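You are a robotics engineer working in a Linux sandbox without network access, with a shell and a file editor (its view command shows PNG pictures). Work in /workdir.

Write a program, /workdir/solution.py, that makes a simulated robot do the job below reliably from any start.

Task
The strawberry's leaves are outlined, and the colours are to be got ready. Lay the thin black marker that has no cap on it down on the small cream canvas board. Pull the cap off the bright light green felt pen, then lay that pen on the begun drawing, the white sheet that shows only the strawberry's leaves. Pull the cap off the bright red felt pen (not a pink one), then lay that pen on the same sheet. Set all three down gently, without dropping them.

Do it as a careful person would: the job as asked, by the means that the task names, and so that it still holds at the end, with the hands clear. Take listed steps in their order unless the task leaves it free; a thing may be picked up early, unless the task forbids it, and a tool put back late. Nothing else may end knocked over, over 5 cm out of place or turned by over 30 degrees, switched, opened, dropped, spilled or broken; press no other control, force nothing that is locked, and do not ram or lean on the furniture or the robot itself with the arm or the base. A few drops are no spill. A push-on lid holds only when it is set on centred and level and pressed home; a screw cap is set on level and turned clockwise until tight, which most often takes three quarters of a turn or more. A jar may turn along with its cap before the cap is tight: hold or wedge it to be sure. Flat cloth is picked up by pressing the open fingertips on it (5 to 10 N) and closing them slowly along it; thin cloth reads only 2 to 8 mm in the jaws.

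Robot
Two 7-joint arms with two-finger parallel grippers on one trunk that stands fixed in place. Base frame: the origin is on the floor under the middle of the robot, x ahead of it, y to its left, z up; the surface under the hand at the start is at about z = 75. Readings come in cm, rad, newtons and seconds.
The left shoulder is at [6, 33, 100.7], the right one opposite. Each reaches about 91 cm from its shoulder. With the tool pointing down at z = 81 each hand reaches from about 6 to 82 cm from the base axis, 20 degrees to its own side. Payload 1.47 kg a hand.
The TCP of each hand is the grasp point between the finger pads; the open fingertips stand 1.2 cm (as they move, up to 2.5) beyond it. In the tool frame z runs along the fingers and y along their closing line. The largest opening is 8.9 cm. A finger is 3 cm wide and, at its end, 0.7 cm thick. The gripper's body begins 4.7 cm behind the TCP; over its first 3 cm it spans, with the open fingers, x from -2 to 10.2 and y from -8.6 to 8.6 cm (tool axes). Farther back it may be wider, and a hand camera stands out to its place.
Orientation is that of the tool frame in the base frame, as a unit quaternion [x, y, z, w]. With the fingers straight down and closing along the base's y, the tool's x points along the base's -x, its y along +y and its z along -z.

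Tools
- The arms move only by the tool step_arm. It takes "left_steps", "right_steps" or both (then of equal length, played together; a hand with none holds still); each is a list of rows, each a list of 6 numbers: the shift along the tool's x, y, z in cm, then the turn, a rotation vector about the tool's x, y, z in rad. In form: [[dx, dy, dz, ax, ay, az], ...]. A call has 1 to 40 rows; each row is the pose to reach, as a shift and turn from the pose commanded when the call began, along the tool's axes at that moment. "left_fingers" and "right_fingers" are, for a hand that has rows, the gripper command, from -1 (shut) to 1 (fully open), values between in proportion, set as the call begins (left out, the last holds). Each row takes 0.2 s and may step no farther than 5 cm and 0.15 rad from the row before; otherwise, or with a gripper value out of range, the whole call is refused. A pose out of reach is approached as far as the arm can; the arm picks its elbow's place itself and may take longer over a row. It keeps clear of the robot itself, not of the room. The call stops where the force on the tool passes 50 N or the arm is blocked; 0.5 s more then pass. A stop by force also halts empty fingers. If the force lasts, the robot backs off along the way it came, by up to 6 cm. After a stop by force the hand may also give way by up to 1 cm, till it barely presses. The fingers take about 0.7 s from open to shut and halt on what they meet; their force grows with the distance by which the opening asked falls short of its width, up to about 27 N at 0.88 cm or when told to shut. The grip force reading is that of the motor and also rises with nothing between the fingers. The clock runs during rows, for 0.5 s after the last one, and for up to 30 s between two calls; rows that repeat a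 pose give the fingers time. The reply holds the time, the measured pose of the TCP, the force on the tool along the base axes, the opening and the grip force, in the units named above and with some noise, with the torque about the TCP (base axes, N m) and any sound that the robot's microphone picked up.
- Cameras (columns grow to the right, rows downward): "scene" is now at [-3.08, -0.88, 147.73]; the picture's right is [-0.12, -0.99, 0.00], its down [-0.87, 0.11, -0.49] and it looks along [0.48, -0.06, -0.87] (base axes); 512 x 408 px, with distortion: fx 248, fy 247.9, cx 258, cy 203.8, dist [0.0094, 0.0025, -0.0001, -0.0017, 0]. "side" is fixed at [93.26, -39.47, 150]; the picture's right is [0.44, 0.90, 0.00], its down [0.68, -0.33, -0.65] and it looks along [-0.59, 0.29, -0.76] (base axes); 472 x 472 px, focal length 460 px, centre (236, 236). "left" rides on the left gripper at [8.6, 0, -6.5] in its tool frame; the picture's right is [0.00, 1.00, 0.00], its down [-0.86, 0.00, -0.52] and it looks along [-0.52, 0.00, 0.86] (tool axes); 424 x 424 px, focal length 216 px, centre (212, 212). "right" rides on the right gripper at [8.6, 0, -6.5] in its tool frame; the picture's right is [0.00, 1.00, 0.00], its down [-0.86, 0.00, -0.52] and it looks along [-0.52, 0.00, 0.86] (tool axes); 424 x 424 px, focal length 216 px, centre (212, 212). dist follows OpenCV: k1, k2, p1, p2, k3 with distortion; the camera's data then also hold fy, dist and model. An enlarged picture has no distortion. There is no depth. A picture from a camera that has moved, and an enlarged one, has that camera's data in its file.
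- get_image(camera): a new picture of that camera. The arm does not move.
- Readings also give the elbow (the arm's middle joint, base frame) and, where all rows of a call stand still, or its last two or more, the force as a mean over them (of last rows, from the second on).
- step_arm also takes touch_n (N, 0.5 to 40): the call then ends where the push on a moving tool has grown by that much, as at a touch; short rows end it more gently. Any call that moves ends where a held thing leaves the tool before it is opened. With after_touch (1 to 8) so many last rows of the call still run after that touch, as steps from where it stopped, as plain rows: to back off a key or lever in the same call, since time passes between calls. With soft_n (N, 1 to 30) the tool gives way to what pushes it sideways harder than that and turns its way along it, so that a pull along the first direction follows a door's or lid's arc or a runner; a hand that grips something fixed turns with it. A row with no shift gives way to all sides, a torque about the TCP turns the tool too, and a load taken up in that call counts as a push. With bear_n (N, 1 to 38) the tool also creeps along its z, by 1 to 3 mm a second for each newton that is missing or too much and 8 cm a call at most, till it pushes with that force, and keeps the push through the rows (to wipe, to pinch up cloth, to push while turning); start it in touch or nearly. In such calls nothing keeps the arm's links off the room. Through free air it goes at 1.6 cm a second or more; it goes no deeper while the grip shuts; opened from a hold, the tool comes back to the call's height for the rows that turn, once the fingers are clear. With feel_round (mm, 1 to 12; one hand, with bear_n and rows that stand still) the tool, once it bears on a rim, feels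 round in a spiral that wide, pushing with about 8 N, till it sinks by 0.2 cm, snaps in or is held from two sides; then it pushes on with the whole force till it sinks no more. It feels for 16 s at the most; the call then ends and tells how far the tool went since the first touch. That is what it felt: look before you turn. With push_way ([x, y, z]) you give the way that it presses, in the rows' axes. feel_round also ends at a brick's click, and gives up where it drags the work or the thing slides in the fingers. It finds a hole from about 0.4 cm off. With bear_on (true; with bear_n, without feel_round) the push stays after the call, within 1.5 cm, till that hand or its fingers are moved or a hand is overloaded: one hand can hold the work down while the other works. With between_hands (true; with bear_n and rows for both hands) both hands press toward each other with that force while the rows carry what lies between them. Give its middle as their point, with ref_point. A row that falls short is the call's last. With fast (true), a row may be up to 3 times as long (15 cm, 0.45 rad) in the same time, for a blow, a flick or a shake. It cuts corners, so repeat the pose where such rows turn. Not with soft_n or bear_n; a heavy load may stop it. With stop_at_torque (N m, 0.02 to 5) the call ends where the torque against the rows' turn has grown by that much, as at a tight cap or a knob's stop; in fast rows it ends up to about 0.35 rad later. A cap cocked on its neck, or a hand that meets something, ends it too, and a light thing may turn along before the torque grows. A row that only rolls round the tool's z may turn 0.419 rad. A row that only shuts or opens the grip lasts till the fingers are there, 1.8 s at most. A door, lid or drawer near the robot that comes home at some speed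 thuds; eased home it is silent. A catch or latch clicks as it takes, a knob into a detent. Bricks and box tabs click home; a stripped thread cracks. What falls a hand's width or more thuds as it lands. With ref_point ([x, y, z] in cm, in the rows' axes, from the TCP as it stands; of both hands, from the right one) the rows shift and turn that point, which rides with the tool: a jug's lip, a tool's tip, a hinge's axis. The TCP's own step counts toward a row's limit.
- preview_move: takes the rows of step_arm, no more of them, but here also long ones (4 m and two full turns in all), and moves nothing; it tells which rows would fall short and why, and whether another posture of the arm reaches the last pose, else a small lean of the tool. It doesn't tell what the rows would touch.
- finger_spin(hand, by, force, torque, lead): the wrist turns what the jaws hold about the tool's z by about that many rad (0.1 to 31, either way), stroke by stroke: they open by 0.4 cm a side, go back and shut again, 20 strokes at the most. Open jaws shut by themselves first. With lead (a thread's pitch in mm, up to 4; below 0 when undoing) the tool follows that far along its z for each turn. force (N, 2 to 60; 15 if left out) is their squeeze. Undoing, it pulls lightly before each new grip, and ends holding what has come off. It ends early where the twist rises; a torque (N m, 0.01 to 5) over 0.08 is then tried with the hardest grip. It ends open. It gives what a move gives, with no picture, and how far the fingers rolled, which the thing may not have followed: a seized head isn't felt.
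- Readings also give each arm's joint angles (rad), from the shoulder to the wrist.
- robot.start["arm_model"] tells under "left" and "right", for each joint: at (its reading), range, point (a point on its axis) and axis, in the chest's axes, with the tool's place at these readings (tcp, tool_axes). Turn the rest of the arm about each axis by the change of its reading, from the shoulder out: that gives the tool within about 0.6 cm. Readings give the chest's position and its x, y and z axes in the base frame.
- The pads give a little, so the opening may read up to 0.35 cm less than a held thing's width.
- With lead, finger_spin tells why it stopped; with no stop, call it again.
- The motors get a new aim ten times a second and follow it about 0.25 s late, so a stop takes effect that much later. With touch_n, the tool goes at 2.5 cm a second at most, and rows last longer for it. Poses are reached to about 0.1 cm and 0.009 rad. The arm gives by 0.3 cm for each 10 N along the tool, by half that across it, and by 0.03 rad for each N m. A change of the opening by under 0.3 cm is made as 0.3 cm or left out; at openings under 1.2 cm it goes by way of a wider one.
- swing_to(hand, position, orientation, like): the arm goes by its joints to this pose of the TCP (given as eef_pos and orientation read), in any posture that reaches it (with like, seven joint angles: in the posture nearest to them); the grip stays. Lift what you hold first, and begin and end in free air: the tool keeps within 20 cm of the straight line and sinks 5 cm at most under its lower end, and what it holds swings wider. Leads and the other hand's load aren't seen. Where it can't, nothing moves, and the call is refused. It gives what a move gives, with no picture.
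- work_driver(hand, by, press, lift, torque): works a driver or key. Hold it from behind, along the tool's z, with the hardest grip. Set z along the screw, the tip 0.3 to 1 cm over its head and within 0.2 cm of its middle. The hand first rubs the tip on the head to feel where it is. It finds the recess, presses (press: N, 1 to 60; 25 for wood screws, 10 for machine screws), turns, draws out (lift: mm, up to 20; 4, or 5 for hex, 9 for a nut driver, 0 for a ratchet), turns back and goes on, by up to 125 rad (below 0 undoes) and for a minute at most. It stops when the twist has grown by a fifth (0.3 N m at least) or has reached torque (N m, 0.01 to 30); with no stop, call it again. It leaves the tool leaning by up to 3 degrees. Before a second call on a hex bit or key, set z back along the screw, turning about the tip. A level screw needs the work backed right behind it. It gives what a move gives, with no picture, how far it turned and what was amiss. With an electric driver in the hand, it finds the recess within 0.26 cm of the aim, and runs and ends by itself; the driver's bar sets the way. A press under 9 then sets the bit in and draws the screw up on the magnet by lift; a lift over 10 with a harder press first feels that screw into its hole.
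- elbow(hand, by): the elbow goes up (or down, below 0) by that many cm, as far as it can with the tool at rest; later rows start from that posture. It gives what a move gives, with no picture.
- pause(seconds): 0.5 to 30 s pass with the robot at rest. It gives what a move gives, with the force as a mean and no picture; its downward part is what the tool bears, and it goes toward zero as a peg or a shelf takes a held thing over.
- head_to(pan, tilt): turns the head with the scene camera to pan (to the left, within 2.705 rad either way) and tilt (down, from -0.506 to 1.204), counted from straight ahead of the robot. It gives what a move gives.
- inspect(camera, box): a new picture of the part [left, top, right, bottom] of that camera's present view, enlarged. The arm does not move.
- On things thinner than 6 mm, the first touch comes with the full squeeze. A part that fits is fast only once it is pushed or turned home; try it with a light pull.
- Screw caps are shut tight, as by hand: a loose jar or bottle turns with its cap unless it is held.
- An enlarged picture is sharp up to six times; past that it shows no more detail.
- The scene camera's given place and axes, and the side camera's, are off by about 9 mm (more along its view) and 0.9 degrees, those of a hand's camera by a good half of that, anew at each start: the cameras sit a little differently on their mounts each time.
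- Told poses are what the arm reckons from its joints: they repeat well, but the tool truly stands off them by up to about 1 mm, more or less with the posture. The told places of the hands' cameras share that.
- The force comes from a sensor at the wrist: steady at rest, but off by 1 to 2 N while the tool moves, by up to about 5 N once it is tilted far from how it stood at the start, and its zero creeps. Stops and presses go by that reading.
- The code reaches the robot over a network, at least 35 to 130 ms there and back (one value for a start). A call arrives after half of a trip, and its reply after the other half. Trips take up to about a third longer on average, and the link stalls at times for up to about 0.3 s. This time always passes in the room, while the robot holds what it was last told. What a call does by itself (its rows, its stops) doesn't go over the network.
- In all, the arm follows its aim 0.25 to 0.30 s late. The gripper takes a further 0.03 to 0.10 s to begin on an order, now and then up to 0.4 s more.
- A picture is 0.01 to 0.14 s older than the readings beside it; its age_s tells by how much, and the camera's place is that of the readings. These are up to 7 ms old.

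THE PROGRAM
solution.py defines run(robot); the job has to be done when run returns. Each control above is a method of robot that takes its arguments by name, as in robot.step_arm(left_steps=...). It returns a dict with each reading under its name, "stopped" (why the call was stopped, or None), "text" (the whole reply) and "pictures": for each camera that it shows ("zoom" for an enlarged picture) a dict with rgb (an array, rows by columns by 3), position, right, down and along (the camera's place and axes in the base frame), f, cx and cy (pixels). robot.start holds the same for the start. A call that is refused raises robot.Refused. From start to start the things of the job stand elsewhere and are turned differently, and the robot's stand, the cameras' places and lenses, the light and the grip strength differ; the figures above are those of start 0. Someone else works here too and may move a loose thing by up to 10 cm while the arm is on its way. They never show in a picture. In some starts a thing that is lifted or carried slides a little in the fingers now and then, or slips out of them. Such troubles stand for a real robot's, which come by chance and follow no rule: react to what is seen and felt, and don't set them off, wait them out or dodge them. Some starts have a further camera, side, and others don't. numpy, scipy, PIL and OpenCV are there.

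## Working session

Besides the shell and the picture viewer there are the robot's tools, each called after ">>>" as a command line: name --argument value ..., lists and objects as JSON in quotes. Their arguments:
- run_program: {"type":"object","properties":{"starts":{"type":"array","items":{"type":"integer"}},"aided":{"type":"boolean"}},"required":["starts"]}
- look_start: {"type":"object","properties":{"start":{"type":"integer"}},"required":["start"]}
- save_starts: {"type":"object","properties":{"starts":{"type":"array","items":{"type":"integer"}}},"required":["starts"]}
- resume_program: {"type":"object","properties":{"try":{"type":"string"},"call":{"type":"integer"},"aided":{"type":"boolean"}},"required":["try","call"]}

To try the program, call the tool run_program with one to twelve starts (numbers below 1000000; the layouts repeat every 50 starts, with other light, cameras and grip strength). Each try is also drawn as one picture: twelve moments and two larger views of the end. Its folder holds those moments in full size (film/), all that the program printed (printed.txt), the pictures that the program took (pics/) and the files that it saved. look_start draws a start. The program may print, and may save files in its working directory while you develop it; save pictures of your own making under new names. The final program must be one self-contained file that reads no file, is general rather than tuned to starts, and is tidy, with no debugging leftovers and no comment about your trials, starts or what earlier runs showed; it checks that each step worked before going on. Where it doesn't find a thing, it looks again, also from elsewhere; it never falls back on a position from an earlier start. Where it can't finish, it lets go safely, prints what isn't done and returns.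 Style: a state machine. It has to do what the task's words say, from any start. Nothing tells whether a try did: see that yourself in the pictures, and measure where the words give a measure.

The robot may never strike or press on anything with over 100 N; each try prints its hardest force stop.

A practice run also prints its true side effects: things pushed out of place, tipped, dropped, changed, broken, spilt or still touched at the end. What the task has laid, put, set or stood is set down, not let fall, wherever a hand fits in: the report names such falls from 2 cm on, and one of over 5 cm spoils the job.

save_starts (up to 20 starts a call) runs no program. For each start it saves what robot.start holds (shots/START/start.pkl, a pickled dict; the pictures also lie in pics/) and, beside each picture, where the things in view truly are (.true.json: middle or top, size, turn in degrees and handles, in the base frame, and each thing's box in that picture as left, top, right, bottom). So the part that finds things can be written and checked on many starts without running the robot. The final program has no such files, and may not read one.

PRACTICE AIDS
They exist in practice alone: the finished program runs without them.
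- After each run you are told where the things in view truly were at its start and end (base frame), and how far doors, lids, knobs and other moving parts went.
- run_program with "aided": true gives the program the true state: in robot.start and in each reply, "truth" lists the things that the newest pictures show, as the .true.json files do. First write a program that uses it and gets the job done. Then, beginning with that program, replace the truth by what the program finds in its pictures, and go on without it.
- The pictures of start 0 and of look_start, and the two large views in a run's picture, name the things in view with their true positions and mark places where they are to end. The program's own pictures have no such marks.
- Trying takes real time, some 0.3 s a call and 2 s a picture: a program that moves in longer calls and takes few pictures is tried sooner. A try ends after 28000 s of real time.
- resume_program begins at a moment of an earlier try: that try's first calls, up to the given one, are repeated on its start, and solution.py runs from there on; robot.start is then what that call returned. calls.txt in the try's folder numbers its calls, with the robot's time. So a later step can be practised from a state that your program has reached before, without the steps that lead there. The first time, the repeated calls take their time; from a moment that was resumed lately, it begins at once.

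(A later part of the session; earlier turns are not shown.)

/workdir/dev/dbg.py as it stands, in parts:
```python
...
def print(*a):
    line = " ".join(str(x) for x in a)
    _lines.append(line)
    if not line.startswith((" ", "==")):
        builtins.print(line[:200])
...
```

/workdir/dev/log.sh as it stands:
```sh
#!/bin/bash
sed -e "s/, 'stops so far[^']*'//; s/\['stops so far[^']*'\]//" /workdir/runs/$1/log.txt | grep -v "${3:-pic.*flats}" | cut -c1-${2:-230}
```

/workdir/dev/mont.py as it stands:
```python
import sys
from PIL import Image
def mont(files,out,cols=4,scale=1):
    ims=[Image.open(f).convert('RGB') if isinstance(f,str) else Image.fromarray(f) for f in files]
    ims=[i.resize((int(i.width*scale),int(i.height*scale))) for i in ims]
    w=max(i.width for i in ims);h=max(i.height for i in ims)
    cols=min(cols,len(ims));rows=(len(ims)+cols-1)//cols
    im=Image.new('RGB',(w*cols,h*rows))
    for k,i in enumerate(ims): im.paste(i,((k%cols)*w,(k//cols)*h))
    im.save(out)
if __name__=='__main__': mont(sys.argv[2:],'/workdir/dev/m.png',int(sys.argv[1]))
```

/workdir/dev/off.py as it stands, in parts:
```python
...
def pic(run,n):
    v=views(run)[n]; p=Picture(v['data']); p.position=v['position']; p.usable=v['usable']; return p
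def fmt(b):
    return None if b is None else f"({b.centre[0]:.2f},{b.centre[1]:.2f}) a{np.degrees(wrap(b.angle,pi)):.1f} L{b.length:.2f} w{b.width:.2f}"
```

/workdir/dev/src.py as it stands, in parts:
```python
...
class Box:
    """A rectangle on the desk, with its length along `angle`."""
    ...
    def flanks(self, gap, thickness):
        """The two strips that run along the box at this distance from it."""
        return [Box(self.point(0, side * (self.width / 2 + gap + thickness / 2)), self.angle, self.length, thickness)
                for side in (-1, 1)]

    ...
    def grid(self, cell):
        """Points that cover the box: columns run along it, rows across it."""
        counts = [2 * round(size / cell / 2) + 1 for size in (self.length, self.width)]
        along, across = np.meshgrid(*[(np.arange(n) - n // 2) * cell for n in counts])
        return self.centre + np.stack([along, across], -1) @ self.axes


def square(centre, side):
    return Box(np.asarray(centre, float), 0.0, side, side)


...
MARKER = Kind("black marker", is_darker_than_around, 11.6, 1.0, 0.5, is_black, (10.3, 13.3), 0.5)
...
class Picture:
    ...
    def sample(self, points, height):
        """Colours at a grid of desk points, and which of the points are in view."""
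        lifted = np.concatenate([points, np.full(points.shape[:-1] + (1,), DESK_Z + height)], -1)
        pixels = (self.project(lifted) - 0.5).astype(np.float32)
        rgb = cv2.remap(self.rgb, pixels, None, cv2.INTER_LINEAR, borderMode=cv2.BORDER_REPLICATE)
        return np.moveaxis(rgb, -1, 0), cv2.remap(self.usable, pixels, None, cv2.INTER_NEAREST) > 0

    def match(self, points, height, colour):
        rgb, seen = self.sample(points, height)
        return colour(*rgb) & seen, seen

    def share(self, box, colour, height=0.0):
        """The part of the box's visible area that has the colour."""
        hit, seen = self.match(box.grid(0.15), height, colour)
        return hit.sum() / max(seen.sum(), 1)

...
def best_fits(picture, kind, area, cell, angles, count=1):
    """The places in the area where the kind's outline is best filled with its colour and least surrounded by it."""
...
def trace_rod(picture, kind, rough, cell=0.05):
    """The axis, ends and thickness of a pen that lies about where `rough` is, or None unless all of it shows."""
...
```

>>> run_program --starts '[0,3,4,5,6,7,8,9]'

```text
start 0: the program ran to its end; ended at 210 s after 109 calls; force stops 0; side effects: none; picture: runs/010_start0/film.png
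truly, at the start (base frame, cm): fine marker middle [70.4, -17.6, 75.5], turned 142.0 degrees; canvas board middle [32.7, 6.8, 75.2], turned 68.0 degrees; lime felt pen middle [41.1, -12.0, 75.6], turned -90.0 degrees; begun strawberry drawing middle [67.1, -12.6, 75.0], its own corners [[57.0, 2.5, 75.0], [56.3, -27.1, 75.0], [77.2, -27.7, 75.0], [78.0, 2.0, 75.0]], 100% lying open; felt pen middle [41.1, -22.0, 75.6], turned -90.0 degrees; felt pen middle [62.1, 10.5, 75.6], turned -3.0 degrees; felt pen cap middle [61.8, 4.7, 75.6], turned -3.0 degrees; forest felt pen middle [66.2, 10.3, 75.6], turned -4.0 degrees; forest felt pen cap middle [65.8, 4.6, 75.6], turned -4.0 degrees; sky felt pen middle [67.6, 10.5, 75.6], turned -4.0 degrees; sky felt pen cap middle [67.2, 4.8, 75.6], turned -4.0 degrees; felt pen cap middle [35.3, -22.0, 75.6], turned -90.0 degrees; navy felt pen middle [69.0, 10.5, 75.6], turned 86.0 degrees; navy felt pen cap middle [68.5, 4.7, 75.6], turned 86.0 degrees; lime felt pen cap middle [35.3, -12.0, 75.6], turned -90.0 degrees; felt pen middle [70.5, 10.5, 75.6], turned -4.0 degrees
truly, at the end (base frame, cm): fine marker middle [32.9, 6.5, 75.9], turned 159.0 degrees; canvas board middle [32.7, 6.8, 75.2], turned 68.0 degrees; lime felt pen middle [66.7, -13.0, 75.7], turned -1.0 degrees; begun strawberry drawing middle [67.1, -12.6, 75.0], its own corners [[57.0, 2.5, 75.0], [56.3, -27.1, 75.0], [77.2, -27.7, 75.0], [78.0, 2.0, 75.0]], 100% lying open; felt pen middle [61.7, -12.8, 75.7], turned -1.0 degrees; right table drawer middle [48.7, -45.0, 65.5], slid to 0.0 (shut 0.0, open 32.0); strawberry colouring page middle [63.5, -52.5, 75.0], its own corners [[52.5, -38.0, 75.0], [53.5, -67.7, 75.0], [74.5, -67.0, 75.0], [73.5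, -37.3, 75.0]], 100% lying open; pencil sketch of cherries middle [63.5, 48.5, 75.0], its own corners [[52.5, 55.1, 75.0], [53.5, 40.4, 75.0], [74.5, 41.9, 75.0], [73.5, 56.6, 75.0]], 100% lying open; felt pen cap middle [35.2, -22.1, 75.6], turned -89.0 degrees; ruler middle [69.0, 63.5, 75.1], turned -2.0 degrees
truly, parts that move: left table drawer slides from 0 (shut) to 320 (open) mm: 0 at the start, 0 to 0 on the way, 0 at the end; right table drawer slides from 0 (shut) to 320 (open) mm: 0 at the start, 0 to 0 on the way, 0 at the end
Done: the marker lies on the board and both uncapped pens lie on the drawing.
head [2.21 1.76] eye [[-0.45, -0.36, -0.02], [0.1, 0.25, -0.24]]

start 3: the program ran to its end; ended at 218 s after 108 calls; force stops 0; side effects: none; picture: runs/010_start3/film.png
truly, at the start (base frame, cm): fine marker middle [65.4, -7.6, 75.5], turned 142.0 degrees; canvas board middle [38.6, 12.8, 75.2], turned 29.0 degrees; lime felt pen middle [36.0, -2.0, 75.6], turned -90.0 degrees; begun strawberry drawing middle [62.1, -2.6, 75.0], its own corners [[52.0, 12.5, 75.0], [51.2, -17.2, 75.0], [72.2, -17.7, 75.0], [73.0, 12.0, 75.0]], 100% lying open; felt pen middle [36.0, -12.0, 75.6], turned -90.0 degrees; fine marker cap middle [70.8, -24.2, 75.7], turned 70.0 degrees; ink pad middle [78.9, -29.0, 75.6], turned -90.0 degrees; strawberry colouring page middle [58.5, -42.5, 75.0], its own corners [[47.5, -28.0, 75.0], [48.5, -57.7, 75.0], [69.5, -57.0, 75.0], [68.5, -27.3, 75.0]], 100% lying open; felt pen cap middle [56.8, 14.7, 75.6], turned -3.0 degrees; felt pen middle [57.1, 20.5, 75.6], turned -3.0 degrees; ink pad lid middle [86.3, -29.0, 75.3], turned to 180.0 degrees (shut 0.0, open 180.0); forest felt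 pen cap middle [60.8, 14.6, 75.6], turned -4.0 degrees; rubber stamp middle [85.0, -40.0, 78.7], turned -78.0 degrees; forest felt pen middle [61.2, 20.3, 75.6], turned -4.0 degrees; sky felt pen cap middle [62.2, 14.8, 75.6], turned -4.0 degrees; cardboard medal middle [76.4, -48.0, 75.2], turned -90.0 degrees
truly, at the end (base frame, cm): fine marker middle [38.5, 12.8, 75.9], turned 119.0 degrees; canvas board middle [38.6, 12.8, 75.2], turned 29.0 degrees; lime felt pen middle [62.3, -3.3, 75.7], turned -3.0 degrees; begun strawberry drawing middle [61.8, -2.6, 75.0], its own corners [[51.7, 12.6, 75.0], [50.9, -17.1, 75.0], [71.9, -17.7, 75.0], [72.7, 12.0, 75.0]], 100% lying open; felt pen middle [57.4, -2.9, 75.7], turned -2.0 degrees; pencil sketch of cherries middle [58.5, 58.5, 75.0], its own corners [[47.5, 65.1, 75.0], [48.6, 50.4, 75.0], [69.5, 51.8, 75.0], [68.5, 66.6, 75.0]], 100% lying open; strawberry colouring page middle [58.5, -42.5, 75.0], its own corners [[47.5, -28.0, 75.0], [48.5, -57.7, 75.0], [69.5, -57.0, 75.0], [68.5, -27.3, 75.0]], 100% lying open; dot-to-dot sheet middle [58.0, 40.0, 75.0], its own corners [[47.9, 47.9, 75.0], [47.1, 33.2, 75.0], [68.1, 32.0, 75.0], [68.9, 46.8, 75.0]], 100% lying open; paint dish middle [66.5, -70.0, 77.3], turned -90.0 degrees; ruler middle [64.0, 73.5, 75.1], turned -2.0 degrees; pencil middle [71.9, 50.7, 75.4], turned 4.0 degrees
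truly, parts that move: ink pad lid turns from 0 (shut) to 180 (open) degrees: 180 at the start, 180 to 180 on the way, 180 at the end
Done: the marker lies on the board and both uncapped pens lie on the drawing.
head [ 0.84 -0.35] eye [[0.14, 0.27, -0.6], [-0.08, -0.27, 0.2]]

start 4: the program ran to its end; ended at 219 s after 115 calls; force stops 0; side effects: none; picture: runs/010_start4/film.png
truly, at the start (base frame, cm): fine marker middle [65.4, -12.6, 75.5], turned 142.0 degrees; canvas board middle [35.6, 22.2, 75.2], turned 32.0 degrees; lime felt pen middle [36.0, -7.0, 75.6], turned -90.0 degrees; begun strawberry drawing middle [62.1, -7.6, 75.0], its own corners [[52.0, 7.5, 75.0], [51.2, -22.2, 75.0], [72.2, -22.7, 75.0], [73.0, 7.0, 75.0]], 100% lying open; felt pen middle [36.0, -17.0, 75.6], turned -90.0 degrees; felt pen middle [57.1, 15.5, 75.6], turned -3.0 degrees; felt pen cap middle [56.8, 9.7, 75.6], turned -3.0 degrees; forest felt pen middle [61.2, 15.3, 75.6], turned -4.0 degrees; forest felt pen cap middle [60.8, 9.6, 75.6], turned -4.0 degrees; sky felt pen middle [62.6, 15.5, 75.6], turned -4.0 degrees; sky felt pen cap middle [62.2, 9.8, 75.6], turned -4.0 degrees; navy felt pen middle [64.0, 15.5, 75.6], turned 86.0 degrees; navy felt pen cap middle [63.5, 9.7, 75.6], turned 86.0 degrees; strawberry colouring page middle [58.5, -47.5, 75.0], its own corners [[47.5, -33.0, 75.0], [48.5, -62.7, 75.0], [69.5, -62.0, 75.0], [68.5, -32.3, 75.0]], 100% lying open; felt pen middle [65.5, 15.5, 75.6], turned -4.0 degrees; felt pen cap middle [65.1, 9.7, 75.6], turned -4.0 degrees
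truly, at the end (base frame, cm): fine marker middle [35.9, 21.8, 75.9], turned 122.0 degrees; canvas board middle [35.6, 22.2, 75.2], turned 32.0 degrees; lime felt pen middle [61.8, -8.2, 75.7], turned -3.0 degrees; begun strawberry drawing middle [61.7, -7.2, 75.0], its own corners [[51.6, 7.9, 75.0], [50.7, -21.7, 75.0], [71.7, -22.3, 75.0], [72.6, 7.4, 75.0]], 100% lying open; felt pen middle [56.8, -8.0, 75.7], turned -3.0 degrees; pencil sketch of cherries middle [58.5, 53.5, 75.0], its own corners [[47.5, 60.1, 75.0], [48.6, 45.4, 75.0], [69.5, 46.8, 75.0], [68.5, 61.6, 75.0]], 100% lying open; strawberry colouring page middle [58.5, -47.5, 75.0], its own corners [[47.5, -33.0, 75.0], [48.5, -62.7, 75.0], [69.5, -62.0, 75.0], [68.5, -32.3, 75.0]], 100% lying open; ruler middle [64.0, 68.5, 75.1], turned -2.0 degrees; dot-to-dot sheet middle [58.0, 35.0, 75.0], its own corners [[47.9, 42.9, 75.0], [47.1, 28.2, 75.0], [68.1, 27.0, 75.0], [68.9, 41.8, 75.0]], 100% lying open; paint dish middle [66.5, -75.0, 77.3], turned -90.0 degrees
truly, parts that move: ink pad lid turns from 0 (shut) to 180 (open) degrees: 180 at the start, 180 to 180 on the way, 180 at the end
Done: the marker lies on the board and both uncapped pens lie on the drawing.
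head [0.04 1.7 ] eye [[-0.54, -0.67, -0.46], [-0.26, 0.33, 0.97]]

start 5: the program ran to its end; ended at 235 s after 112 calls; force stops 0; side effects: none; picture: runs/010_start5/film.png
truly, at the start (base frame, cm): fine marker middle [65.4, -17.6, 75.5], turned 142.0 degrees; canvas board middle [32.2, 6.7, 75.2], turned -78.0 degrees; lime felt pen middle [36.0, -12.0, 75.6], turned -90.0 degrees; begun strawberry drawing middle [62.1, -12.6, 75.0], its own corners [[52.0, 2.5, 75.0], [51.2, -27.2, 75.0], [72.2, -27.7, 75.0], [73.0, 2.0, 75.0]], 100% lying open; felt pen middle [36.0, -22.0, 75.6], turned -90.0 degrees; felt pen cap middle [56.8, 4.7, 75.6], turned -3.0 degrees; felt pen middle [57.1, 10.5, 75.6], turned -3.0 degrees; forest felt pen cap middle [60.8, 4.6, 75.6], turned -4.0 degrees; sky felt pen cap middle [62.2, 4.8, 75.6], turned -4.0 degrees; forest felt pen middle [61.2, 10.3, 75.6], turned -4.0 degrees; navy felt pen cap middle [63.5, 4.7, 75.6], turned 86.0 degrees; sky felt pen middle [62.6, 10.5, 75.6], turned -4.0 degrees; felt pen cap middle [65.1, 4.7, 75.6], turned -4.0 degrees; felt pen cap middle [30.3, -22.0, 75.6], turned -90.0 degrees; fine marker cap middle [70.8, -34.2, 75.7], turned 70.0 degrees; navy felt pen middle [64.0, 10.5, 75.6], turned 86.0 degrees
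truly, at the end (base frame, cm): fine marker middle [32.1, 6.5, 75.9], turned -168.0 degrees; canvas board middle [32.2, 6.7, 75.2], turned -78.0 degrees; lime felt pen middle [62.5, -13.4, 75.7], turned -2.0 degrees; begun strawberry drawing middle [62.1, -12.6, 75.0], its own corners [[52.0, 2.5, 75.0], [51.2, -27.2, 75.0], [72.2, -27.7, 75.0], [73.0, 2.0, 75.0]], 100% lying open; felt pen middle [57.9, -13.0, 75.7], turned -2.0 degrees; strawberry colouring page middle [58.5, -52.5, 75.0], its own corners [[47.5, -38.0, 75.0], [48.5, -67.7, 75.0], [69.5, -67.0, 75.0], [68.5, -37.3, 75.0]], 100% lying open; pencil sketch of cherries middle [58.5, 48.5, 75.0], its own corners [[47.5, 55.1, 75.0], [48.5, 40.4, 75.0], [69.5, 41.8, 75.0], [68.5, 56.6, 75.0]], 100% lying open; ruler middle [64.0, 63.5, 75.1], turned -2.0 degrees; felt pen cap middle [30.2, -21.9, 75.6], turned -90.0 degrees; dot-to-dot sheet middle [58.0, 30.0, 75.0], its own corners [[47.9, 37.9, 75.0], [47.1, 23.2, 75.0], [68.1, 22.0, 75.0], [68.9, 36.8, 75.0]], 100% lying open; paint dish middle [66.5, -80.0, 77.3], turned -90.0 degrees
Done: the marker lies on the board and both uncapped pens lie on the drawing.
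head [-1.82  0.3 ] eye [[-0.56, 0.34, 0.27], [-0.01, -0.18, -0.57]]

start 6: the program ran to its end; ended at 560 s after 281 calls; force stops 0; side effects: none; picture: runs/010_start6/film.png
truly, at the start (base frame, cm): fine marker middle [65.4, -12.6, 75.5], turned 142.0 degrees; canvas board middle [31.7, 31.3, 75.2], turned -131.0 degrees; lime felt pen middle [36.0, -7.0, 75.6], turned -90.0 degrees; begun strawberry drawing middle [62.1, -7.6, 75.0], its own corners [[52.0, 7.5, 75.0], [51.2, -22.2, 75.0], [72.2, -22.7, 75.0], [73.0, 7.0, 75.0]], 100% lying open; felt pen middle [36.0, -17.0, 75.6], turned -90.0 degrees; fine marker cap middle [70.8, -29.2, 75.7], turned 70.0 degrees; strawberry colouring page middle [58.5, -47.5, 75.0], its own corners [[47.5, -33.0, 75.0], [48.5, -62.7, 75.0], [69.5, -62.0, 75.0], [68.5, -32.3, 75.0]], 100% lying open; ink pad middle [78.9, -34.0, 75.6], turned -90.0 degrees; felt pen middle [57.1, 15.5, 75.6], turned -3.0 degrees; felt pen cap middle [56.8, 9.7, 75.6], turned -3.0 degrees; forest felt pen middle [61.2, 15.3, 75.6], turned -4.0 degrees; forest felt pen cap middle [60.8, 9.6, 75.6], turned -4.0 degrees; sky felt pen middle [62.6, 15.5, 75.6], turned -4.0 degrees; sky felt pen cap middle [62.2, 9.8, 75.6], turned -4.0 degrees; navy felt pen middle [64.0, 15.5, 75.6], turned 86.0 degrees; navy felt pen cap middle [63.5, 9.7, 75.6], turned 86.0 degrees
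truly, at the end (base frame, cm): fine marker middle [31.9, 31.4, 75.9], turned 140.0 degrees; canvas board middle [31.7, 31.3, 75.2], turned -131.0 degrees; lime felt pen middle [61.7, -8.1, 75.7], turned -2.0 degrees; begun strawberry drawing middle [62.1, -7.6, 75.0], its own corners [[52.0, 7.5, 75.0], [51.2, -22.2, 75.0], [72.2, -22.7, 75.0], [73.0, 7.0, 75.0]], 100% lying open; felt pen middle [57.1, -8.1, 75.7], turned -2.0 degrees; pencil sketch of cherries middle [58.5, 53.5, 75.0], its own corners [[47.5, 60.1, 75.0], [48.6, 45.4, 75.0], [69.5, 46.8, 75.0], [68.5, 61.6, 75.0]], 100% lying open; strawberry colouring page middle [58.5, -47.5, 75.0], its own corners [[47.5, -33.0, 75.0], [48.5, -62.7, 75.0], [69.5, -62.0, 75.0], [68.5, -32.3, 75.0]], 100% lying open; ruler middle [64.0, 68.5, 75.1], turned -2.0 degrees; dot-to-dot sheet middle [58.0, 35.0, 75.0], its own corners [[47.9, 42.9, 75.0], [47.1, 28.2, 75.0], [68.1, 27.0, 75.0], [68.9, 41.8, 75.0]], 100% lying open; paint dish middle [66.5, -75.0, 77.3], turned -90.0 degrees
truly, parts that move: ink pad lid turns from 0 (shut) to 180 (open) degrees: 180 at the start, 180 to 180 on the way, 180 at the end
Done: the marker lies on the board and both uncapped pens lie on the drawing.
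head [ 1.98 -1.29] eye [[-0.03, 0.06, 0.26], [0.1, -0.28, -0.7]]

start 7: the program ran to its end; ended at 212 s after 108 calls; force stops 0; side effects: none; picture: runs/010_start7/film.png
truly, at the start (base frame, cm): fine marker middle [65.4, -12.6, 75.5], turned 142.0 degrees; canvas board middle [30.9, 5.1, 75.2], turned -56.0 degrees; lime felt pen middle [36.0, -7.0, 75.6], turned -90.0 degrees; begun strawberry drawing middle [62.1, -7.6, 75.0], its own corners [[52.0, 7.5, 75.0], [51.2, -22.2, 75.0], [72.2, -22.7, 75.0], [73.0, 7.0, 75.0]], 100% lying open; felt pen middle [36.0, -17.0, 75.6], turned -90.0 degrees; felt pen cap middle [56.8, 9.7, 75.6], turned -3.0 degrees; felt pen middle [57.1, 15.5, 75.6], turned -3.0 degrees; forest felt pen cap middle [60.8, 9.6, 75.6], turned -4.0 degrees; forest felt pen middle [61.2, 15.3, 75.6], turned -4.0 degrees; sky felt pen cap middle [62.2, 9.8, 75.6], turned -4.0 degrees; sky felt pen middle [62.6, 15.5, 75.6], turned -4.0 degrees; navy felt pen cap middle [63.5, 9.7, 75.6], turned 86.0 degrees; navy felt pen middle [64.0, 15.5, 75.6], turned 86.0 degrees; felt pen cap middle [65.1, 9.7, 75.6], turned -4.0 degrees; felt pen middle [65.5, 15.5, 75.6], turned -4.0 degrees; felt pen cap middle [30.3, -17.0, 75.6], turned -90.0 degrees
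truly, at the end (base frame, cm): fine marker middle [30.9, 5.0, 75.9], turned -146.0 degrees; canvas board middle [30.9, 5.1, 75.2], turned -56.0 degrees; lime felt pen middle [62.3, -8.5, 75.7], turned -2.0 degrees; begun strawberry drawing middle [62.1, -7.6, 75.0], its own corners [[52.0, 7.5, 75.0], [51.2, -22.2, 75.0], [72.2, -22.7, 75.0], [73.0, 7.0, 75.0]], 100% lying open; felt pen middle [57.7, -8.3, 75.7], turned -2.0 degrees; pencil sketch of cherries middle [58.5, 53.5, 75.0], its own corners [[47.5, 60.1, 75.0], [48.6, 45.4, 75.0], [69.5, 46.8, 75.0], [68.5, 61.6, 75.0]], 100% lying open; strawberry colouring page middle [58.5, -47.5, 75.0], its own corners [[47.5, -33.0, 75.0], [48.5, -62.7, 75.0], [69.5, -62.0, 75.0], [68.5, -32.3, 75.0]], 100% lying open; ruler middle [64.0, 68.5, 75.1], turned -2.0 degrees; dot-to-dot sheet middle [58.0, 35.0, 75.0], its own corners [[47.9, 42.9, 75.0], [47.1, 28.2, 75.0], [68.1, 27.0, 75.0], [68.9, 41.8, 75.0]], 100% lying open; paint dish middle [66.5, -75.0, 77.3], turned -90.0 degrees
truly, parts that move: ink pad lid turns from 0 (shut) to 180 (open) degrees: 180 at the start, 180 to 180 on the way, 180 at the end
Done: the marker lies on the board and both uncapped pens lie on the drawing.
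head [0.2  0.48] eye [[-0.15, 0.33, -0.17], [-0.64, -0.7, 0.67]]

start 8: the program ran to its end; ended at 216 s after 111 calls; force stops 0; side effects: none; picture: runs/010_start8/film.png
truly, at the start (base frame, cm): fine marker middle [65.4, -17.6, 75.5], turned 142.0 degrees; canvas board middle [40.5, 2.0, 75.2], turned -174.0 degrees; lime felt pen middle [36.0, -12.0, 75.6], turned -90.0 degrees; begun strawberry drawing middle [62.1, -12.6, 75.0], its own corners [[52.0, 2.5, 75.0], [51.2, -27.2, 75.0], [72.2, -27.7, 75.0], [73.0, 2.0, 75.0]], 100% lying open; felt pen middle [36.0, -22.0, 75.6], turned -90.0 degrees; forest felt pen middle [61.2, 10.3, 75.6], turned -4.0 degrees; felt pen middle [57.1, 10.5, 75.6], turned -3.0 degrees; sky felt pen middle [62.6, 10.5, 75.6], turned -4.0 degrees; navy felt pen middle [64.0, 10.5, 75.6], turned 86.0 degrees; felt pen middle [65.5, 10.5, 75.6], turned -4.0 degrees; magenta felt pen cap middle [68.6, 15.2, 75.6], turned -5.0 degrees; forest felt pen cap middle [60.8, 4.6, 75.6], turned -4.0 degrees; sky felt pen cap middle [62.2, 4.8, 75.6], turned -4.0 degrees; felt pen cap middle [56.8, 4.7, 75.6], turned -3.0 degrees; magenta felt pen middle [68.1, 9.5, 75.6], turned -5.0 degrees; navy felt pen cap middle [63.5, 4.7, 75.6], turned 86.0 degrees
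truly, at the end (base frame, cm): fine marker middle [40.6, 1.5, 75.9], turned 96.0 degrees; canvas board middle [40.5, 2.0, 75.2], turned -174.0 degrees; lime felt pen middle [61.2, -12.9, 75.7], turned -1.0 degrees; begun strawberry drawing middle [62.1, -12.6, 75.0], its own corners [[52.0, 2.5, 75.0], [51.2, -27.2, 75.0], [72.2, -27.7, 75.0], [73.0, 2.0, 75.0]], 100% lying open; felt pen middle [56.2, -12.9, 75.7], turned -1.0 degrees; strawberry colouring page middle [58.5, -52.5, 75.0], its own corners [[47.5, -38.0, 75.0], [48.5, -67.7, 75.0], [69.5, -67.0, 75.0], [68.5, -37.3, 75.0]], 100% lying open; pencil sketch of cherries middle [58.5, 48.5, 75.0], its own corners [[47.5, 55.1, 75.0], [48.5, 40.4, 75.0], [69.5, 41.8, 75.0], [68.5, 56.6, 75.0]], 100% lying open; ruler middle [64.0, 63.5, 75.1], turned -2.0 degrees; felt pen cap middle [30.2, -22.1, 75.6], turned -89.0 degrees; dot-to-dot sheet middle [58.0, 30.0, 75.0], its own corners [[47.9, 37.9, 75.0], [47.1, 23.2, 75.0], [68.1, 22.0, 75.0], [68.9, 36.8, 75.0]], 100% lying open; paint dish middle [66.5, -80.0, 77.3], turned -90.0 degrees
Done: the marker lies on the board and both uncapped pens lie on the drawing.
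head [ 2.09 -0.21] eye [[-0.02, -0.24, -0.25], [-0.27, 0.08, 0.14]]

start 9: the program ran to its end; ended at 220 s after 109 calls; force stops 0; side effects: none; picture: runs/010_start9/film.png
truly, at the start (base frame, cm): fine marker middle [65.4, -17.6, 75.5], turned 142.0 degrees; canvas board middle [42.1, 4.2, 75.2], turned -86.0 degrees; lime felt pen middle [36.0, -12.0, 75.6], turned -90.0 degrees; begun strawberry drawing middle [62.1, -12.6, 75.0], its own corners [[52.0, 2.5, 75.0], [51.2, -27.2, 75.0], [72.2, -27.7, 75.0], [73.0, 2.0, 75.0]], 100% lying open; felt pen middle [36.0, -22.0, 75.6], turned -90.0 degrees; felt pen cap middle [30.3, -22.0, 75.6], turned -90.0 degrees; felt pen cap middle [56.8, 4.7, 75.6], turned -3.0 degrees; lime felt pen cap middle [30.3, -12.0, 75.6], turned -90.0 degrees; felt pen middle [57.1, 10.5, 75.6], turned -3.0 degrees; forest felt pen cap middle [60.8, 4.6, 75.6], turned -4.0 degrees; forest felt pen middle [61.2, 10.3, 75.6], turned -4.0 degrees; sky felt pen cap middle [62.2, 4.8, 75.6], turned -4.0 degrees; sky felt pen middle [62.6, 10.5, 75.6], turned -4.0 degrees; navy felt pen cap middle [63.5, 4.7, 75.6], turned 86.0 degrees; navy felt pen middle [64.0, 10.5, 75.6], turned 86.0 degrees; felt pen cap middle [65.1, 4.7, 75.6], turned -4.0 degrees
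truly, at the end (base frame, cm): fine marker middle [42.8, 4.2, 75.9], turned 60.0 degrees; canvas board middle [42.1, 4.2, 75.2], turned -86.0 degrees; lime felt pen middle [62.2, -13.4, 75.7], turned -2.0 degrees; begun strawberry drawing middle [62.1, -12.6, 75.0], its own corners [[52.0, 2.5, 75.0], [51.2, -27.1, 75.0], [72.2, -27.7, 75.0], [73.0, 2.0, 75.0]], 100% lying open; felt pen middle [57.0, -13.5, 75.7], turned -2.0 degrees; strawberry colouring page middle [58.5, -52.5, 75.0], its own corners [[47.5, -38.0, 75.0], [48.5, -67.7, 75.0], [69.5, -67.0, 75.0], [68.5, -37.3, 75.0]], 100% lying open; pencil sketch of cherries middle [58.5, 48.5, 75.0], its own corners [[47.5, 55.1, 75.0], [48.5, 40.4, 75.0], [69.5, 41.8, 75.0], [68.5, 56.6, 75.0]], 100% lying open; ruler middle [64.0, 63.5, 75.1], turned -2.0 degrees; felt pen cap middle [30.3, -22.1, 75.6], turned -90.0 degrees; dot-to-dot sheet middle [58.0, 30.0, 75.0], its own corners [[47.9, 37.9, 75.0], [47.1, 23.2, 75.0], [68.1, 22.0, 75.0], [68.9, 36.8, 75.0]], 100% lying open; paint dish middle [66.5, -80.0, 77.3], turned -90.0 degrees
Done: the marker lies on the board and both uncapped pens lie on the drawing.
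head [ 0.95 -0.12] eye [[0.31, 0.1, 0.35], [0.53, -0.25, 0.41]]
```

```bash
cd /workdir/dev && ./log.sh 010_start9 170 zzzz | head -48; echo ......; ./log.sh 010_start6 150 zzzz | grep -v " step_ \| swing " | head -90
```

```text
== survey 
     6.8 swing r n0 (32.22,-59.18) h17.01 y-45 l-0 gap 8.87 F[-0.2, 0.1, 0.0] q[-2.5, 0.9, 2.0, 2.4, -0.8, 1.4, 0.7] 
    11.5 step_ l n20 (45.80,34.71) h22.18 y-67 l-0 gap 8.87 F[-0.1, -0.2, -0.2] q[0.2, -0.3, -0.2, 2.2, -0.1, 1.2, -1.2] 
    16.2 step_ l n20 (32.17,59.12) h17.09 y45 l-0 gap 8.87 F[-0.1, 0.1, -0.1] q[-0.3, -0.3, -0.4, 2.4, -0.2, 1.0, 0.1] 
    17.5 swing l n0 (32.22,59.12) h16.94 y45 l-0 gap 8.87 F[-0.2, 0.0, -0.1] q[-0.7, -0.3, -0.1, 2.4, -0.0, 1.0, 0.0] 
  pic3 flats canvas board [('(41.83,3.97) a-87.0 L', [True, True, True, True])]
  pic3 rod black marker (64.68,-18.08) a51.7 L11.57 w1.15
== make_plan black marker
== approach black marker
    23.5 step_ r n20 (64.59,-18.16) h8.72 y52 l0 gap 8.87 F[-0.1, 0.0, 0.1] q[-0.6, 1.1, 1.3, 1.5, -1.0, 1.4, -0.1] 
  pic4 rod black marker (65.53,-17.71) a51.7 L11.62 w0.90
== pick_up black marker
    25.8 step_ r n1 (64.55,-18.05) h8.74 y52 l0 gap 3.28 F[-0.3, -0.2, -0.1] q[-0.6, 1.1, 1.3, 1.5, -1.0, 1.4, -0.1] 
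    27.3 step_ r n4 (65.56,-17.78) h2.03 y52 l0 gap 3.28 F[0.1, -0.3, -0.1] q[-0.5, 1.2, 1.2, 1.5, -1.1, 1.3, -0.1] 
    30.6 step_ r n13 (65.46,-17.69) h0.18 y52 l0 gap 3.28 F[0.0, 0.1, 0.1] q[-0.5, 1.2, 1.2, 1.5, -1.1, 1.2, -0.1] 
    31.9 step_ r n1 (65.46,-17.69) h0.19 y52 l0 gap 1.0 F[0.0, 0.1, 0.2] q[-0.5, 1.2, 1.2, 1.5, -1.1, 1.2, -0.1] 
    33.3 step_ r n3 (65.52,-17.74) h3.00 y52 l0 gap 1.0 F[-0.2, 0.0, -0.2] q[-0.5, 1.1, 1.2, 1.5, -1.1, 1.3, -0.1] 
== carry black marker
    37.0 step_ r n15 (41.73,4.02) h3.05 y93 l0 gap 1.0 F[-0.2, -0.3, -0.1] q[-0.3, 1.1, 1.4, 2.0, -1.2, 1.2, -0.1] 
  pic5 flats canvas board [('(42.18,4.18) a-87.0 L', [True, True, True])]
== set_down black marker
    38.3 step_ r n2 (42.21,4.12) h2.49 y93 l0 gap 1.0 F[0.3, 0.0, -0.2] q[-0.3, 1.1, 1.4, 1.9, -1.2, 1.2, -0.1] 
    41.4 step_ r n12 (42.23,4.18) h0.79 y93 l0 gap 1.0 F[0.1, -0.1, -0.3] q[-0.3, 1.1, 1.3, 1.9, -1.2, 1.2, -0.1] 
    42.5 step_ r n1 (42.22,4.18) h0.79 y93 l0 gap 2.31 F[0.1, 0.0, -0.3] q[-0.3, 1.1, 1.3, 1.9, -1.2, 1.2, -0.1] 
    44.0 step_ r n4 (42.28,4.21) h9.08 y93 l-0 gap 2.31 F[0.3, 0.1, -0.4] q[-0.3, 1.0, 1.5, 1.9, -1.1, 1.3, -0.2] 
== survey black marker
    45.3 step_ r n1 (42.26,4.22) h9.06 y93 l0 gap 8.87 F[0.0, 0.2, -0.2] q[-0.3, 1.0, 1.5, 1.9, -1.1, 1.3, -0.2] 
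    50.9 step_ r n25 (32.13,-59.14) h17.19 y-45 l0 gap 8.87 F[-0.4, -0.1, 0.0] q[-2.5, 1.0, 2.0, 2.3, -0.9, 1.5, 0.7] 
  pic6 flats canvas board [('(42.67,4.35) a-87.0 L', [True, True, True, True])]
  pic6 rod black marker (43.63,4.17) a-86.8 L11.77 w1.15
  pic6 flats begun drawing [('(62.39,-12.48) a88.0 ', [True, True, True, True])]
  pic7 ink 7.9
  pic6 rod green pen (36.25,-11.66) a-0.4 L14.50 w1.40
== make_plan green pen
== approach green pen
    54.4 swing r n0 (36.23,-11.59) h9.00 y-0 l-0 gap 8.87 F[-0.4, -0.1, 0.2] q[-1.1, 0.8, 1.8, 2.5, -0.9, 1.1, 1.3] 
    55.5 step_ r n2 (36.24,-11.74) h9.02 y-0 l-0 gap 8.87 F[0.1, 0.2, 0.0] q[-1.1, 0.8, 1.8, 2.5, -0.9, 1.1, 1.3] 
  pic8 rod green pen (35.78,-12.05) a-0.2 L14.58 w1.35
  capped True
== uncap green pen
    57.0 step_ r n1 (36.23,-11.73) h9.01 y-0 l0 gap 3.55 F[0.5, 0.2, -0.2] q[-1.1, 0.8, 1.8, 2.5, -0.9, 1.1, 1.3] 
    58.6 step_ r n5 (41.60,-11.97) h1.94 y-0 l12 gap 3.55 F[0.4, 0.3, -0.6] q[-0.8, 0.9, 1.3, 2.2, -0.8, 1.1, 1.1] 
    61.7 step_ r n12 (41.52,-12.08) h0.25 y-0 l12 gap 3.55 F[0.6, 0.5, 0.0] q[-0.8, 0.9, 1.3, 2.2, -0.9, 1.1, 1.1] 
    63.2 step_ r n1 (41.54,-12.09) h0.27 y-0 l12 gap 1.28 F[0.5, 0.4, 0.0] q[-0.8, 0.9, 1.3, 2.2, -0.9, 1.1, 1.1] 
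    66.9 swing l n0 (31.98,15.99) h13.05 y-180 l0 gap 8.87 F[-0.1, 0.0, 0.0] q[0.7, -0.5, -0.1, 2.7, -0.1, 0.9, -2.5] 
    69.4 step_ l n9 (29.93,-12.04) h8.99 y179 l12 gap 8.87 F[-0.3, 0.3, -0.4] q[0.9, 0.2, 0.2, 2.1, -0.3, 0.8, -1.8] 
    70.8 step_ l n1 (29.96,-12.02) h8.97 y180 l12 gap 3.55 F[-0.2, 0.3, 0.0] q[0.9, 0.2, 0.2, 2.1, -0.4, 0.8, -1.7] 
    72.3 step_ l n4 (29.93,-12.08) h1.98 y180 l12 gap 3.55 F[0.0, -0.1, 0.1] q[1.0, 0.3, 0.2, 2.2, -0.4, 0.6, -1.7] 
......
== survey 
  pic3 flats canvas board []
  pic4 flats canvas board [('(30.95,32.79) a48.0 L', [True, True, True, True]), ('(51.45,36.35) a86.0 L', [False, True, True, True]), ('(62.36,35.56) 
  pic3 rod black marker (63.40,-11.68) a51.6 L11.49 w1.10
== make_plan black marker
== approach black marker
  pic5 rod black marker (65.40,-12.50) a52.4 L11.64 w0.90
== survey black marker
  pic6 flats canvas board []
  pic7 flats canvas board [('(33.08,31.94) a48.0 L', [True, True, True, True])]
  pic6 rod black marker (65.39,-12.53) a51.6 L11.39 w1.05
== make_plan black marker
== approach black marker
  pic8 rod black marker (65.43,-12.54) a52.2 L11.57 w0.90
== pick_up black marker
== carry black marker
  pic9 flats canvas board [('(31.63,31.30) a49.0 L', [True, True, True])]
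== set_down black marker
== survey black marker
  pic10 flats canvas board []
  pic11 flats canvas board [('(33.08,31.94) a48.0 L', [True, True, True, True])]
  pic10 rod black marker None
  pic12 rod black marker None
  pic10 rod black marker None
  pic13 rod black marker None
  pic14 rod black marker None
  pic15 rod black marker None
  pic16 rod black marker None
  pic17 rod black marker None
  pic18 rod black marker None
  pic19 rod black marker None
  pic20 rod black marker None
  pic21 rod black marker (31.55,31.14) a48.9 L11.96 w1.05
== make_plan black marker
== approach black marker
  pic22 rod black marker (31.52,31.18) a49.1 L12.03 w0.95
== pick_up black marker
== carry black marker
  pic23 flats canvas board [('(31.84,31.31) a50.0 L', [True, True, True])]
== set_down black marker
== survey black marker
  pic24 flats canvas board []
  pic25 flats canvas board [('(33.08,31.94) a48.0 L', [True, True, True, True])]
  pic24 rod black marker None
  pic26 rod black marker None
  pic24 rod black marker None
  pic27 rod black marker None
  pic28 rod black marker None
  pic29 rod black marker None
  pic30 rod black marker None
  pic31 rod black marker None
  pic32 rod black marker None
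  pic33 rod black marker None
  pic34 rod black marker None
  pic35 rod black marker (31.91,31.22) a50.0 L11.92 w1.05
  pic24 flats begun drawing [('(62.58,-7.14) a88.0 L', [True, True, True, True])]
  pic36 ink 7.1
  pic24 rod green pen (36.53,-6.44) a-0.3 L14.55 w1.50
== make_plan green pen
== approach green pen
  pic37 rod green pen (35.86,-6.90) a0.2 L14.49 w1.35
  capped True
== uncap green pen
== survey green pen
  pic39 flats canvas board []
  pic40 flats canvas board [('(32.36,31.45) a48.0 L', [True, True, True, True])]
  pic39 rod black marker None
  pic41 rod black marker None
  pic39 rod black marker None
  pic42 rod black marker None
  pic43 rod black marker None
  pic44 rod black marker None
  pic45 rod black marker None
  pic46 rod black marker None
  pic47 rod black marker None
  pic48 rod black marker None
  pic49 rod black marker None
  pic50 rod black marker (31.90,31.29) a50.2 L11.97 w1.05
  pic39 flats begun drawing [('(61.77,-7.46) a88.0 L', [True, True, True, True])]
  pic39 rod green pen (41.68,-6.79) a-0.1 L13.71 w1.55
== make_plan green pen
== approach green pen
  pic51 rod green pen (42.14,-6.76) a0.3 L12.98 w1.35
  capped False
== pick_up green pen
== carry green pen
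== set_down green pen
== survey green pen
  pic53 flats canvas board []
  pic54 flats canvas board [('(32.74,31.57) a48.0 L', [True, True, True, True])]
```

```bash
cd /workdir/dev && ./log.sh 010_start9 130 zzzz | grep "marker\|board"; cat show.py off.py; python3 show.py 010_start6 10 11 12 21
```

```text
  pic3 flats canvas board [('(41.83,3.97) a-87.0 L', [True, True, True, True])]
  pic3 rod black marker (64.68,-18.08) a51.7 L11.57 w1.15
== make_plan black marker
== approach black marker
  pic4 rod black marker (65.53,-17.71) a51.7 L11.62 w0.90
== pick_up black marker
== carry black marker
  pic5 flats canvas board [('(42.18,4.18) a-87.0 L', [True, True, True])]
== set_down black marker
== survey black marker
  pic6 flats canvas board [('(42.67,4.35) a-87.0 L', [True, True, True, True])]
  pic6 rod black marker (43.63,4.17) a-86.8 L11.77 w1.15
  pic10 flats canvas board [('(42.19,3.83) a-86.0 L', [True, True, True, True])]
  pic10 rod black marker (43.15,3.79) a-87.0 L11.77 w1.15
  pic13 flats canvas board [('(42.54,3.84) a-87.0 L', [True, True, True, True])]
  pic13 rod black marker (43.55,3.80) a-86.9 L11.77 w1.15
  pic16 flats canvas board [('(42.24,3.82) a-87.0 L', [True, True, True, True])]
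  pic16 rod black marker (43.29,3.64) a-87.0 L11.77 w1.15
  pic19 flats canvas board [('(42.74,3.84) a-87.0 L', [True, True, True, True])]
  pic19 rod black marker (43.71,3.70) a-86.9 L11.77 w1.15
Done: the marker lies on the board and both uncapped pens lie on the drawing.
import sys,pickle,glob
from mont import mont
import cv2
run=glob.glob(f'/workdir/runs/{sys.argv[1]}*')[0]
V=pickle.load(open(run+'/views.pkl','rb'))
L=[]
for n in sys.argv[2:]:
    im=V[int(n)]['data']['rgb'].copy(); cv2.putText(im,n,(4,18),0,0.6,(255,0,255),2); L.append(im)
mont(L,'/workdir/dev/m.png',3 if len(L) in (3,5,6) else 4)
import pickle,glob,numpy as np
import src
from src import *
_c={}
def views(run):
    if run not in _c:
        _c[run]=pickle.load(open(glob.glob(f'/workdir/runs/{run}*')[0]+'/views.pkl','rb'))
    return _c[run]
def pic(run,n):
    v=views(run)[n]; p=Picture(v['data']); p.position=v['position']; p.usable=v['usable']; return p
def fmt(b):
    return None if b is None else f"({b.centre[0]:.2f},{b.centre[1]:.2f}) a{np.degrees(wrap(b.angle,pi)):.1f} L{b.length:.2f} w{b.width:.2f}"
```

View /workdir/dev/m.png

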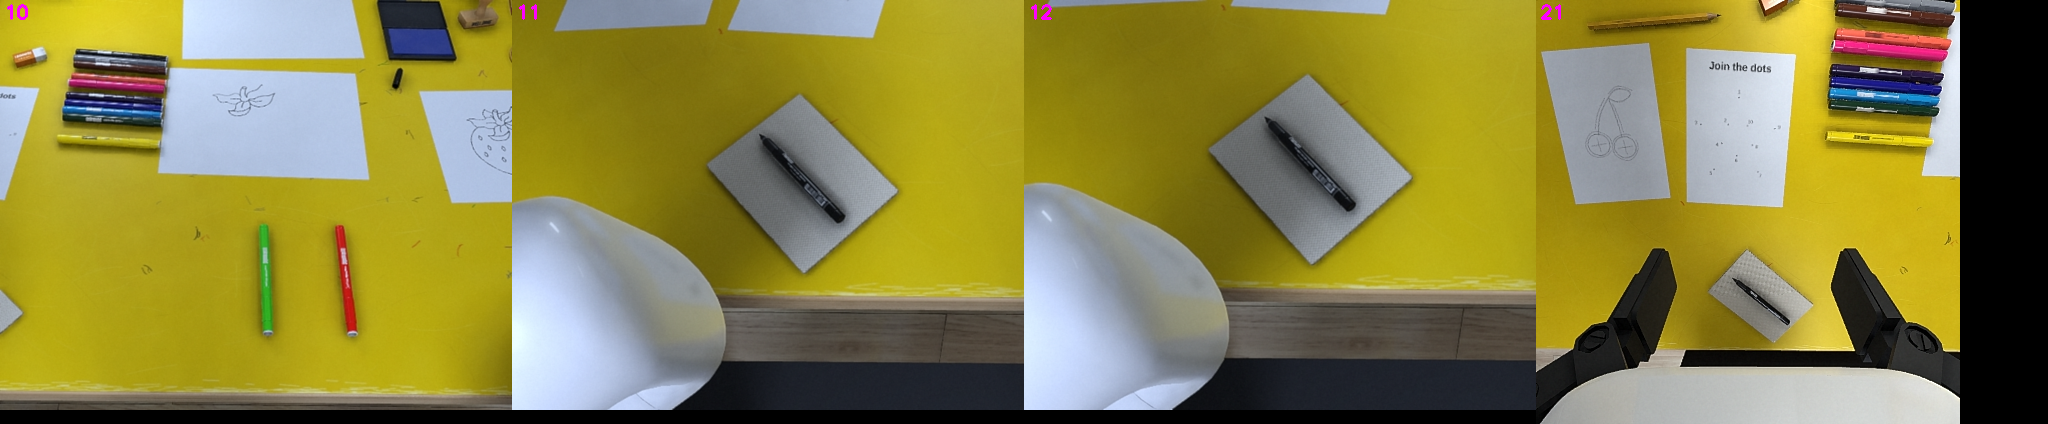

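```bash
cd /workdir/dev && cat > t1.py <<'E'
from off import *
import sys
def diag(p,kind,area):
    for rough in best_fits(p, kind, area, 0.25, np.radians(np.arange(0, 180, 5)), count=4):
        rod=trace_rod(p,kind,rough)
        print(' rough',fmt(rough),'rod',fmt(rod), end=' ')
        if rod is not None:
            print('pure %.2f'%p.share(rod,kind.pure_colour,kind.height),[round(p.share(f,is_ground,kind.height),2) for f in rod.flanks(.4,.6)],end='')
        print()
if __name__=='__main__':
    p=pic('010_start6',12)
    diag(p,MARKER,square((32,31.5),26))
    rgb,_=p.sample(Box(np.array([33.08,31.94]),radians(48+90),14,.1).grid(.4),.5)
    print(np.round(rgb[:,0].T,2))
E
python3 t1.py
```

```text
 rough (32.83,32.11) a50.0 L11.60 w1.00 rod (34.19,33.44) a49.3 L8.14 w1.15 pure 0.58 [np.float64(1.0), np.float64(1.0)]
[[1.   0.91 0.11]
 [0.98 0.9  0.1 ]
 [0.96 0.87 0.1 ]
 [0.97 0.88 0.09]
 [0.93 0.85 0.09]
 [0.79 0.71 0.1 ]
 [0.9  0.93 0.95]
 [0.9  0.93 0.97]
 [0.88 0.92 0.96]
 [0.86 0.9  0.93]
 [0.84 0.88 0.91]
 [0.84 0.87 0.9 ]
 [0.82 0.86 0.88]
 [0.79 0.82 0.85]
 [0.76 0.79 0.81]
 [0.67 0.7  0.72]
 [0.52 0.54 0.55]
 [0.21 0.23 0.24]
 [0.36 0.38 0.43]
 [0.09 0.1  0.12]
 [0.34 0.35 0.36]
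 [0.49 0.51 0.51]
 [0.53 0.55 0.56]
 [0.6  0.63 0.64]
 [0.64 0.66 0.67]
 [0.65 0.67 0.68]
 [0.64 0.66 0.67]
 [0.65 0.66 0.68]
 [0.63 0.65 0.66]
 [0.62 0.64 0.65]
 [0.62 0.64 0.65]
 [0.37 0.33 0.06]
 [0.59 0.53 0.06]
 [0.65 0.58 0.07]
 [0.66 0.59 0.07]
 [0.66 0.59 0.07]
 [0.66 0.59 0.07]]
```

```bash
cd /workdir/dev && for s in 0 3 4 5 7 8 9; do echo "-- $s"; grep "None\|flats.*\[\]" ../runs/010_start$s/log.txt | cut -c1-80; done; for s in 1 2 21; do echo "-- $s";  grep "None\|flats.*\[\]" ../runs/009_start$s/printed.txt | cut -c1-80; done; cat > t2.py <<'E'
from off import *
from mont import mont
p=pic('010_start6',12)
b=Box(np.array([32.83,32.11]),radians(50),20,3)
rgb,_=p.sample(b.grid(.05),.5); hit,_=p.match(b.grid(.05),.5,MARKER.colour)
im=np.vstack([(np.moveaxis(rgb,0,-1)*220).clip(0,255).astype(np.uint8),np.dstack([hit*255]*3).astype(np.uint8)])
cv2.imwrite('m.png',cv2.resize(im[...,::-1],None,fx=3,fy=3))
E
python3 t2.py
```

```text
-- 0
-- 3
-- 4
-- 5
-- 7
  pic19 rod red pen None
-- 8
-- 9
  pic19 rod red pen None
-- 1
  pic3 flats canvas board []
  pic6 flats canvas board []
  pic10 flats canvas board []
  pic10 rod black marker None
  pic16 flats canvas board []
  pic16 rod black marker None
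  pic21 flats canvas board []
  pic21 rod black marker None
  pic26 flats canvas board []
  pic26 rod black marker None
  pic31 flats canvas board []
  pic31 rod black marker None
-- 2
-- 21
  pic3 flats canvas board []
  pic7 flats canvas board []
  pic11 flats canvas board []
  pic11 rod black marker None
  pic17 flats canvas board []
  pic17 rod black marker None
  pic22 flats canvas board []
  pic22 rod black marker None
  pic27 flats canvas board []
  pic27 rod black marker None
  pic32 flats canvas board []
  pic32 rod black marker None
```

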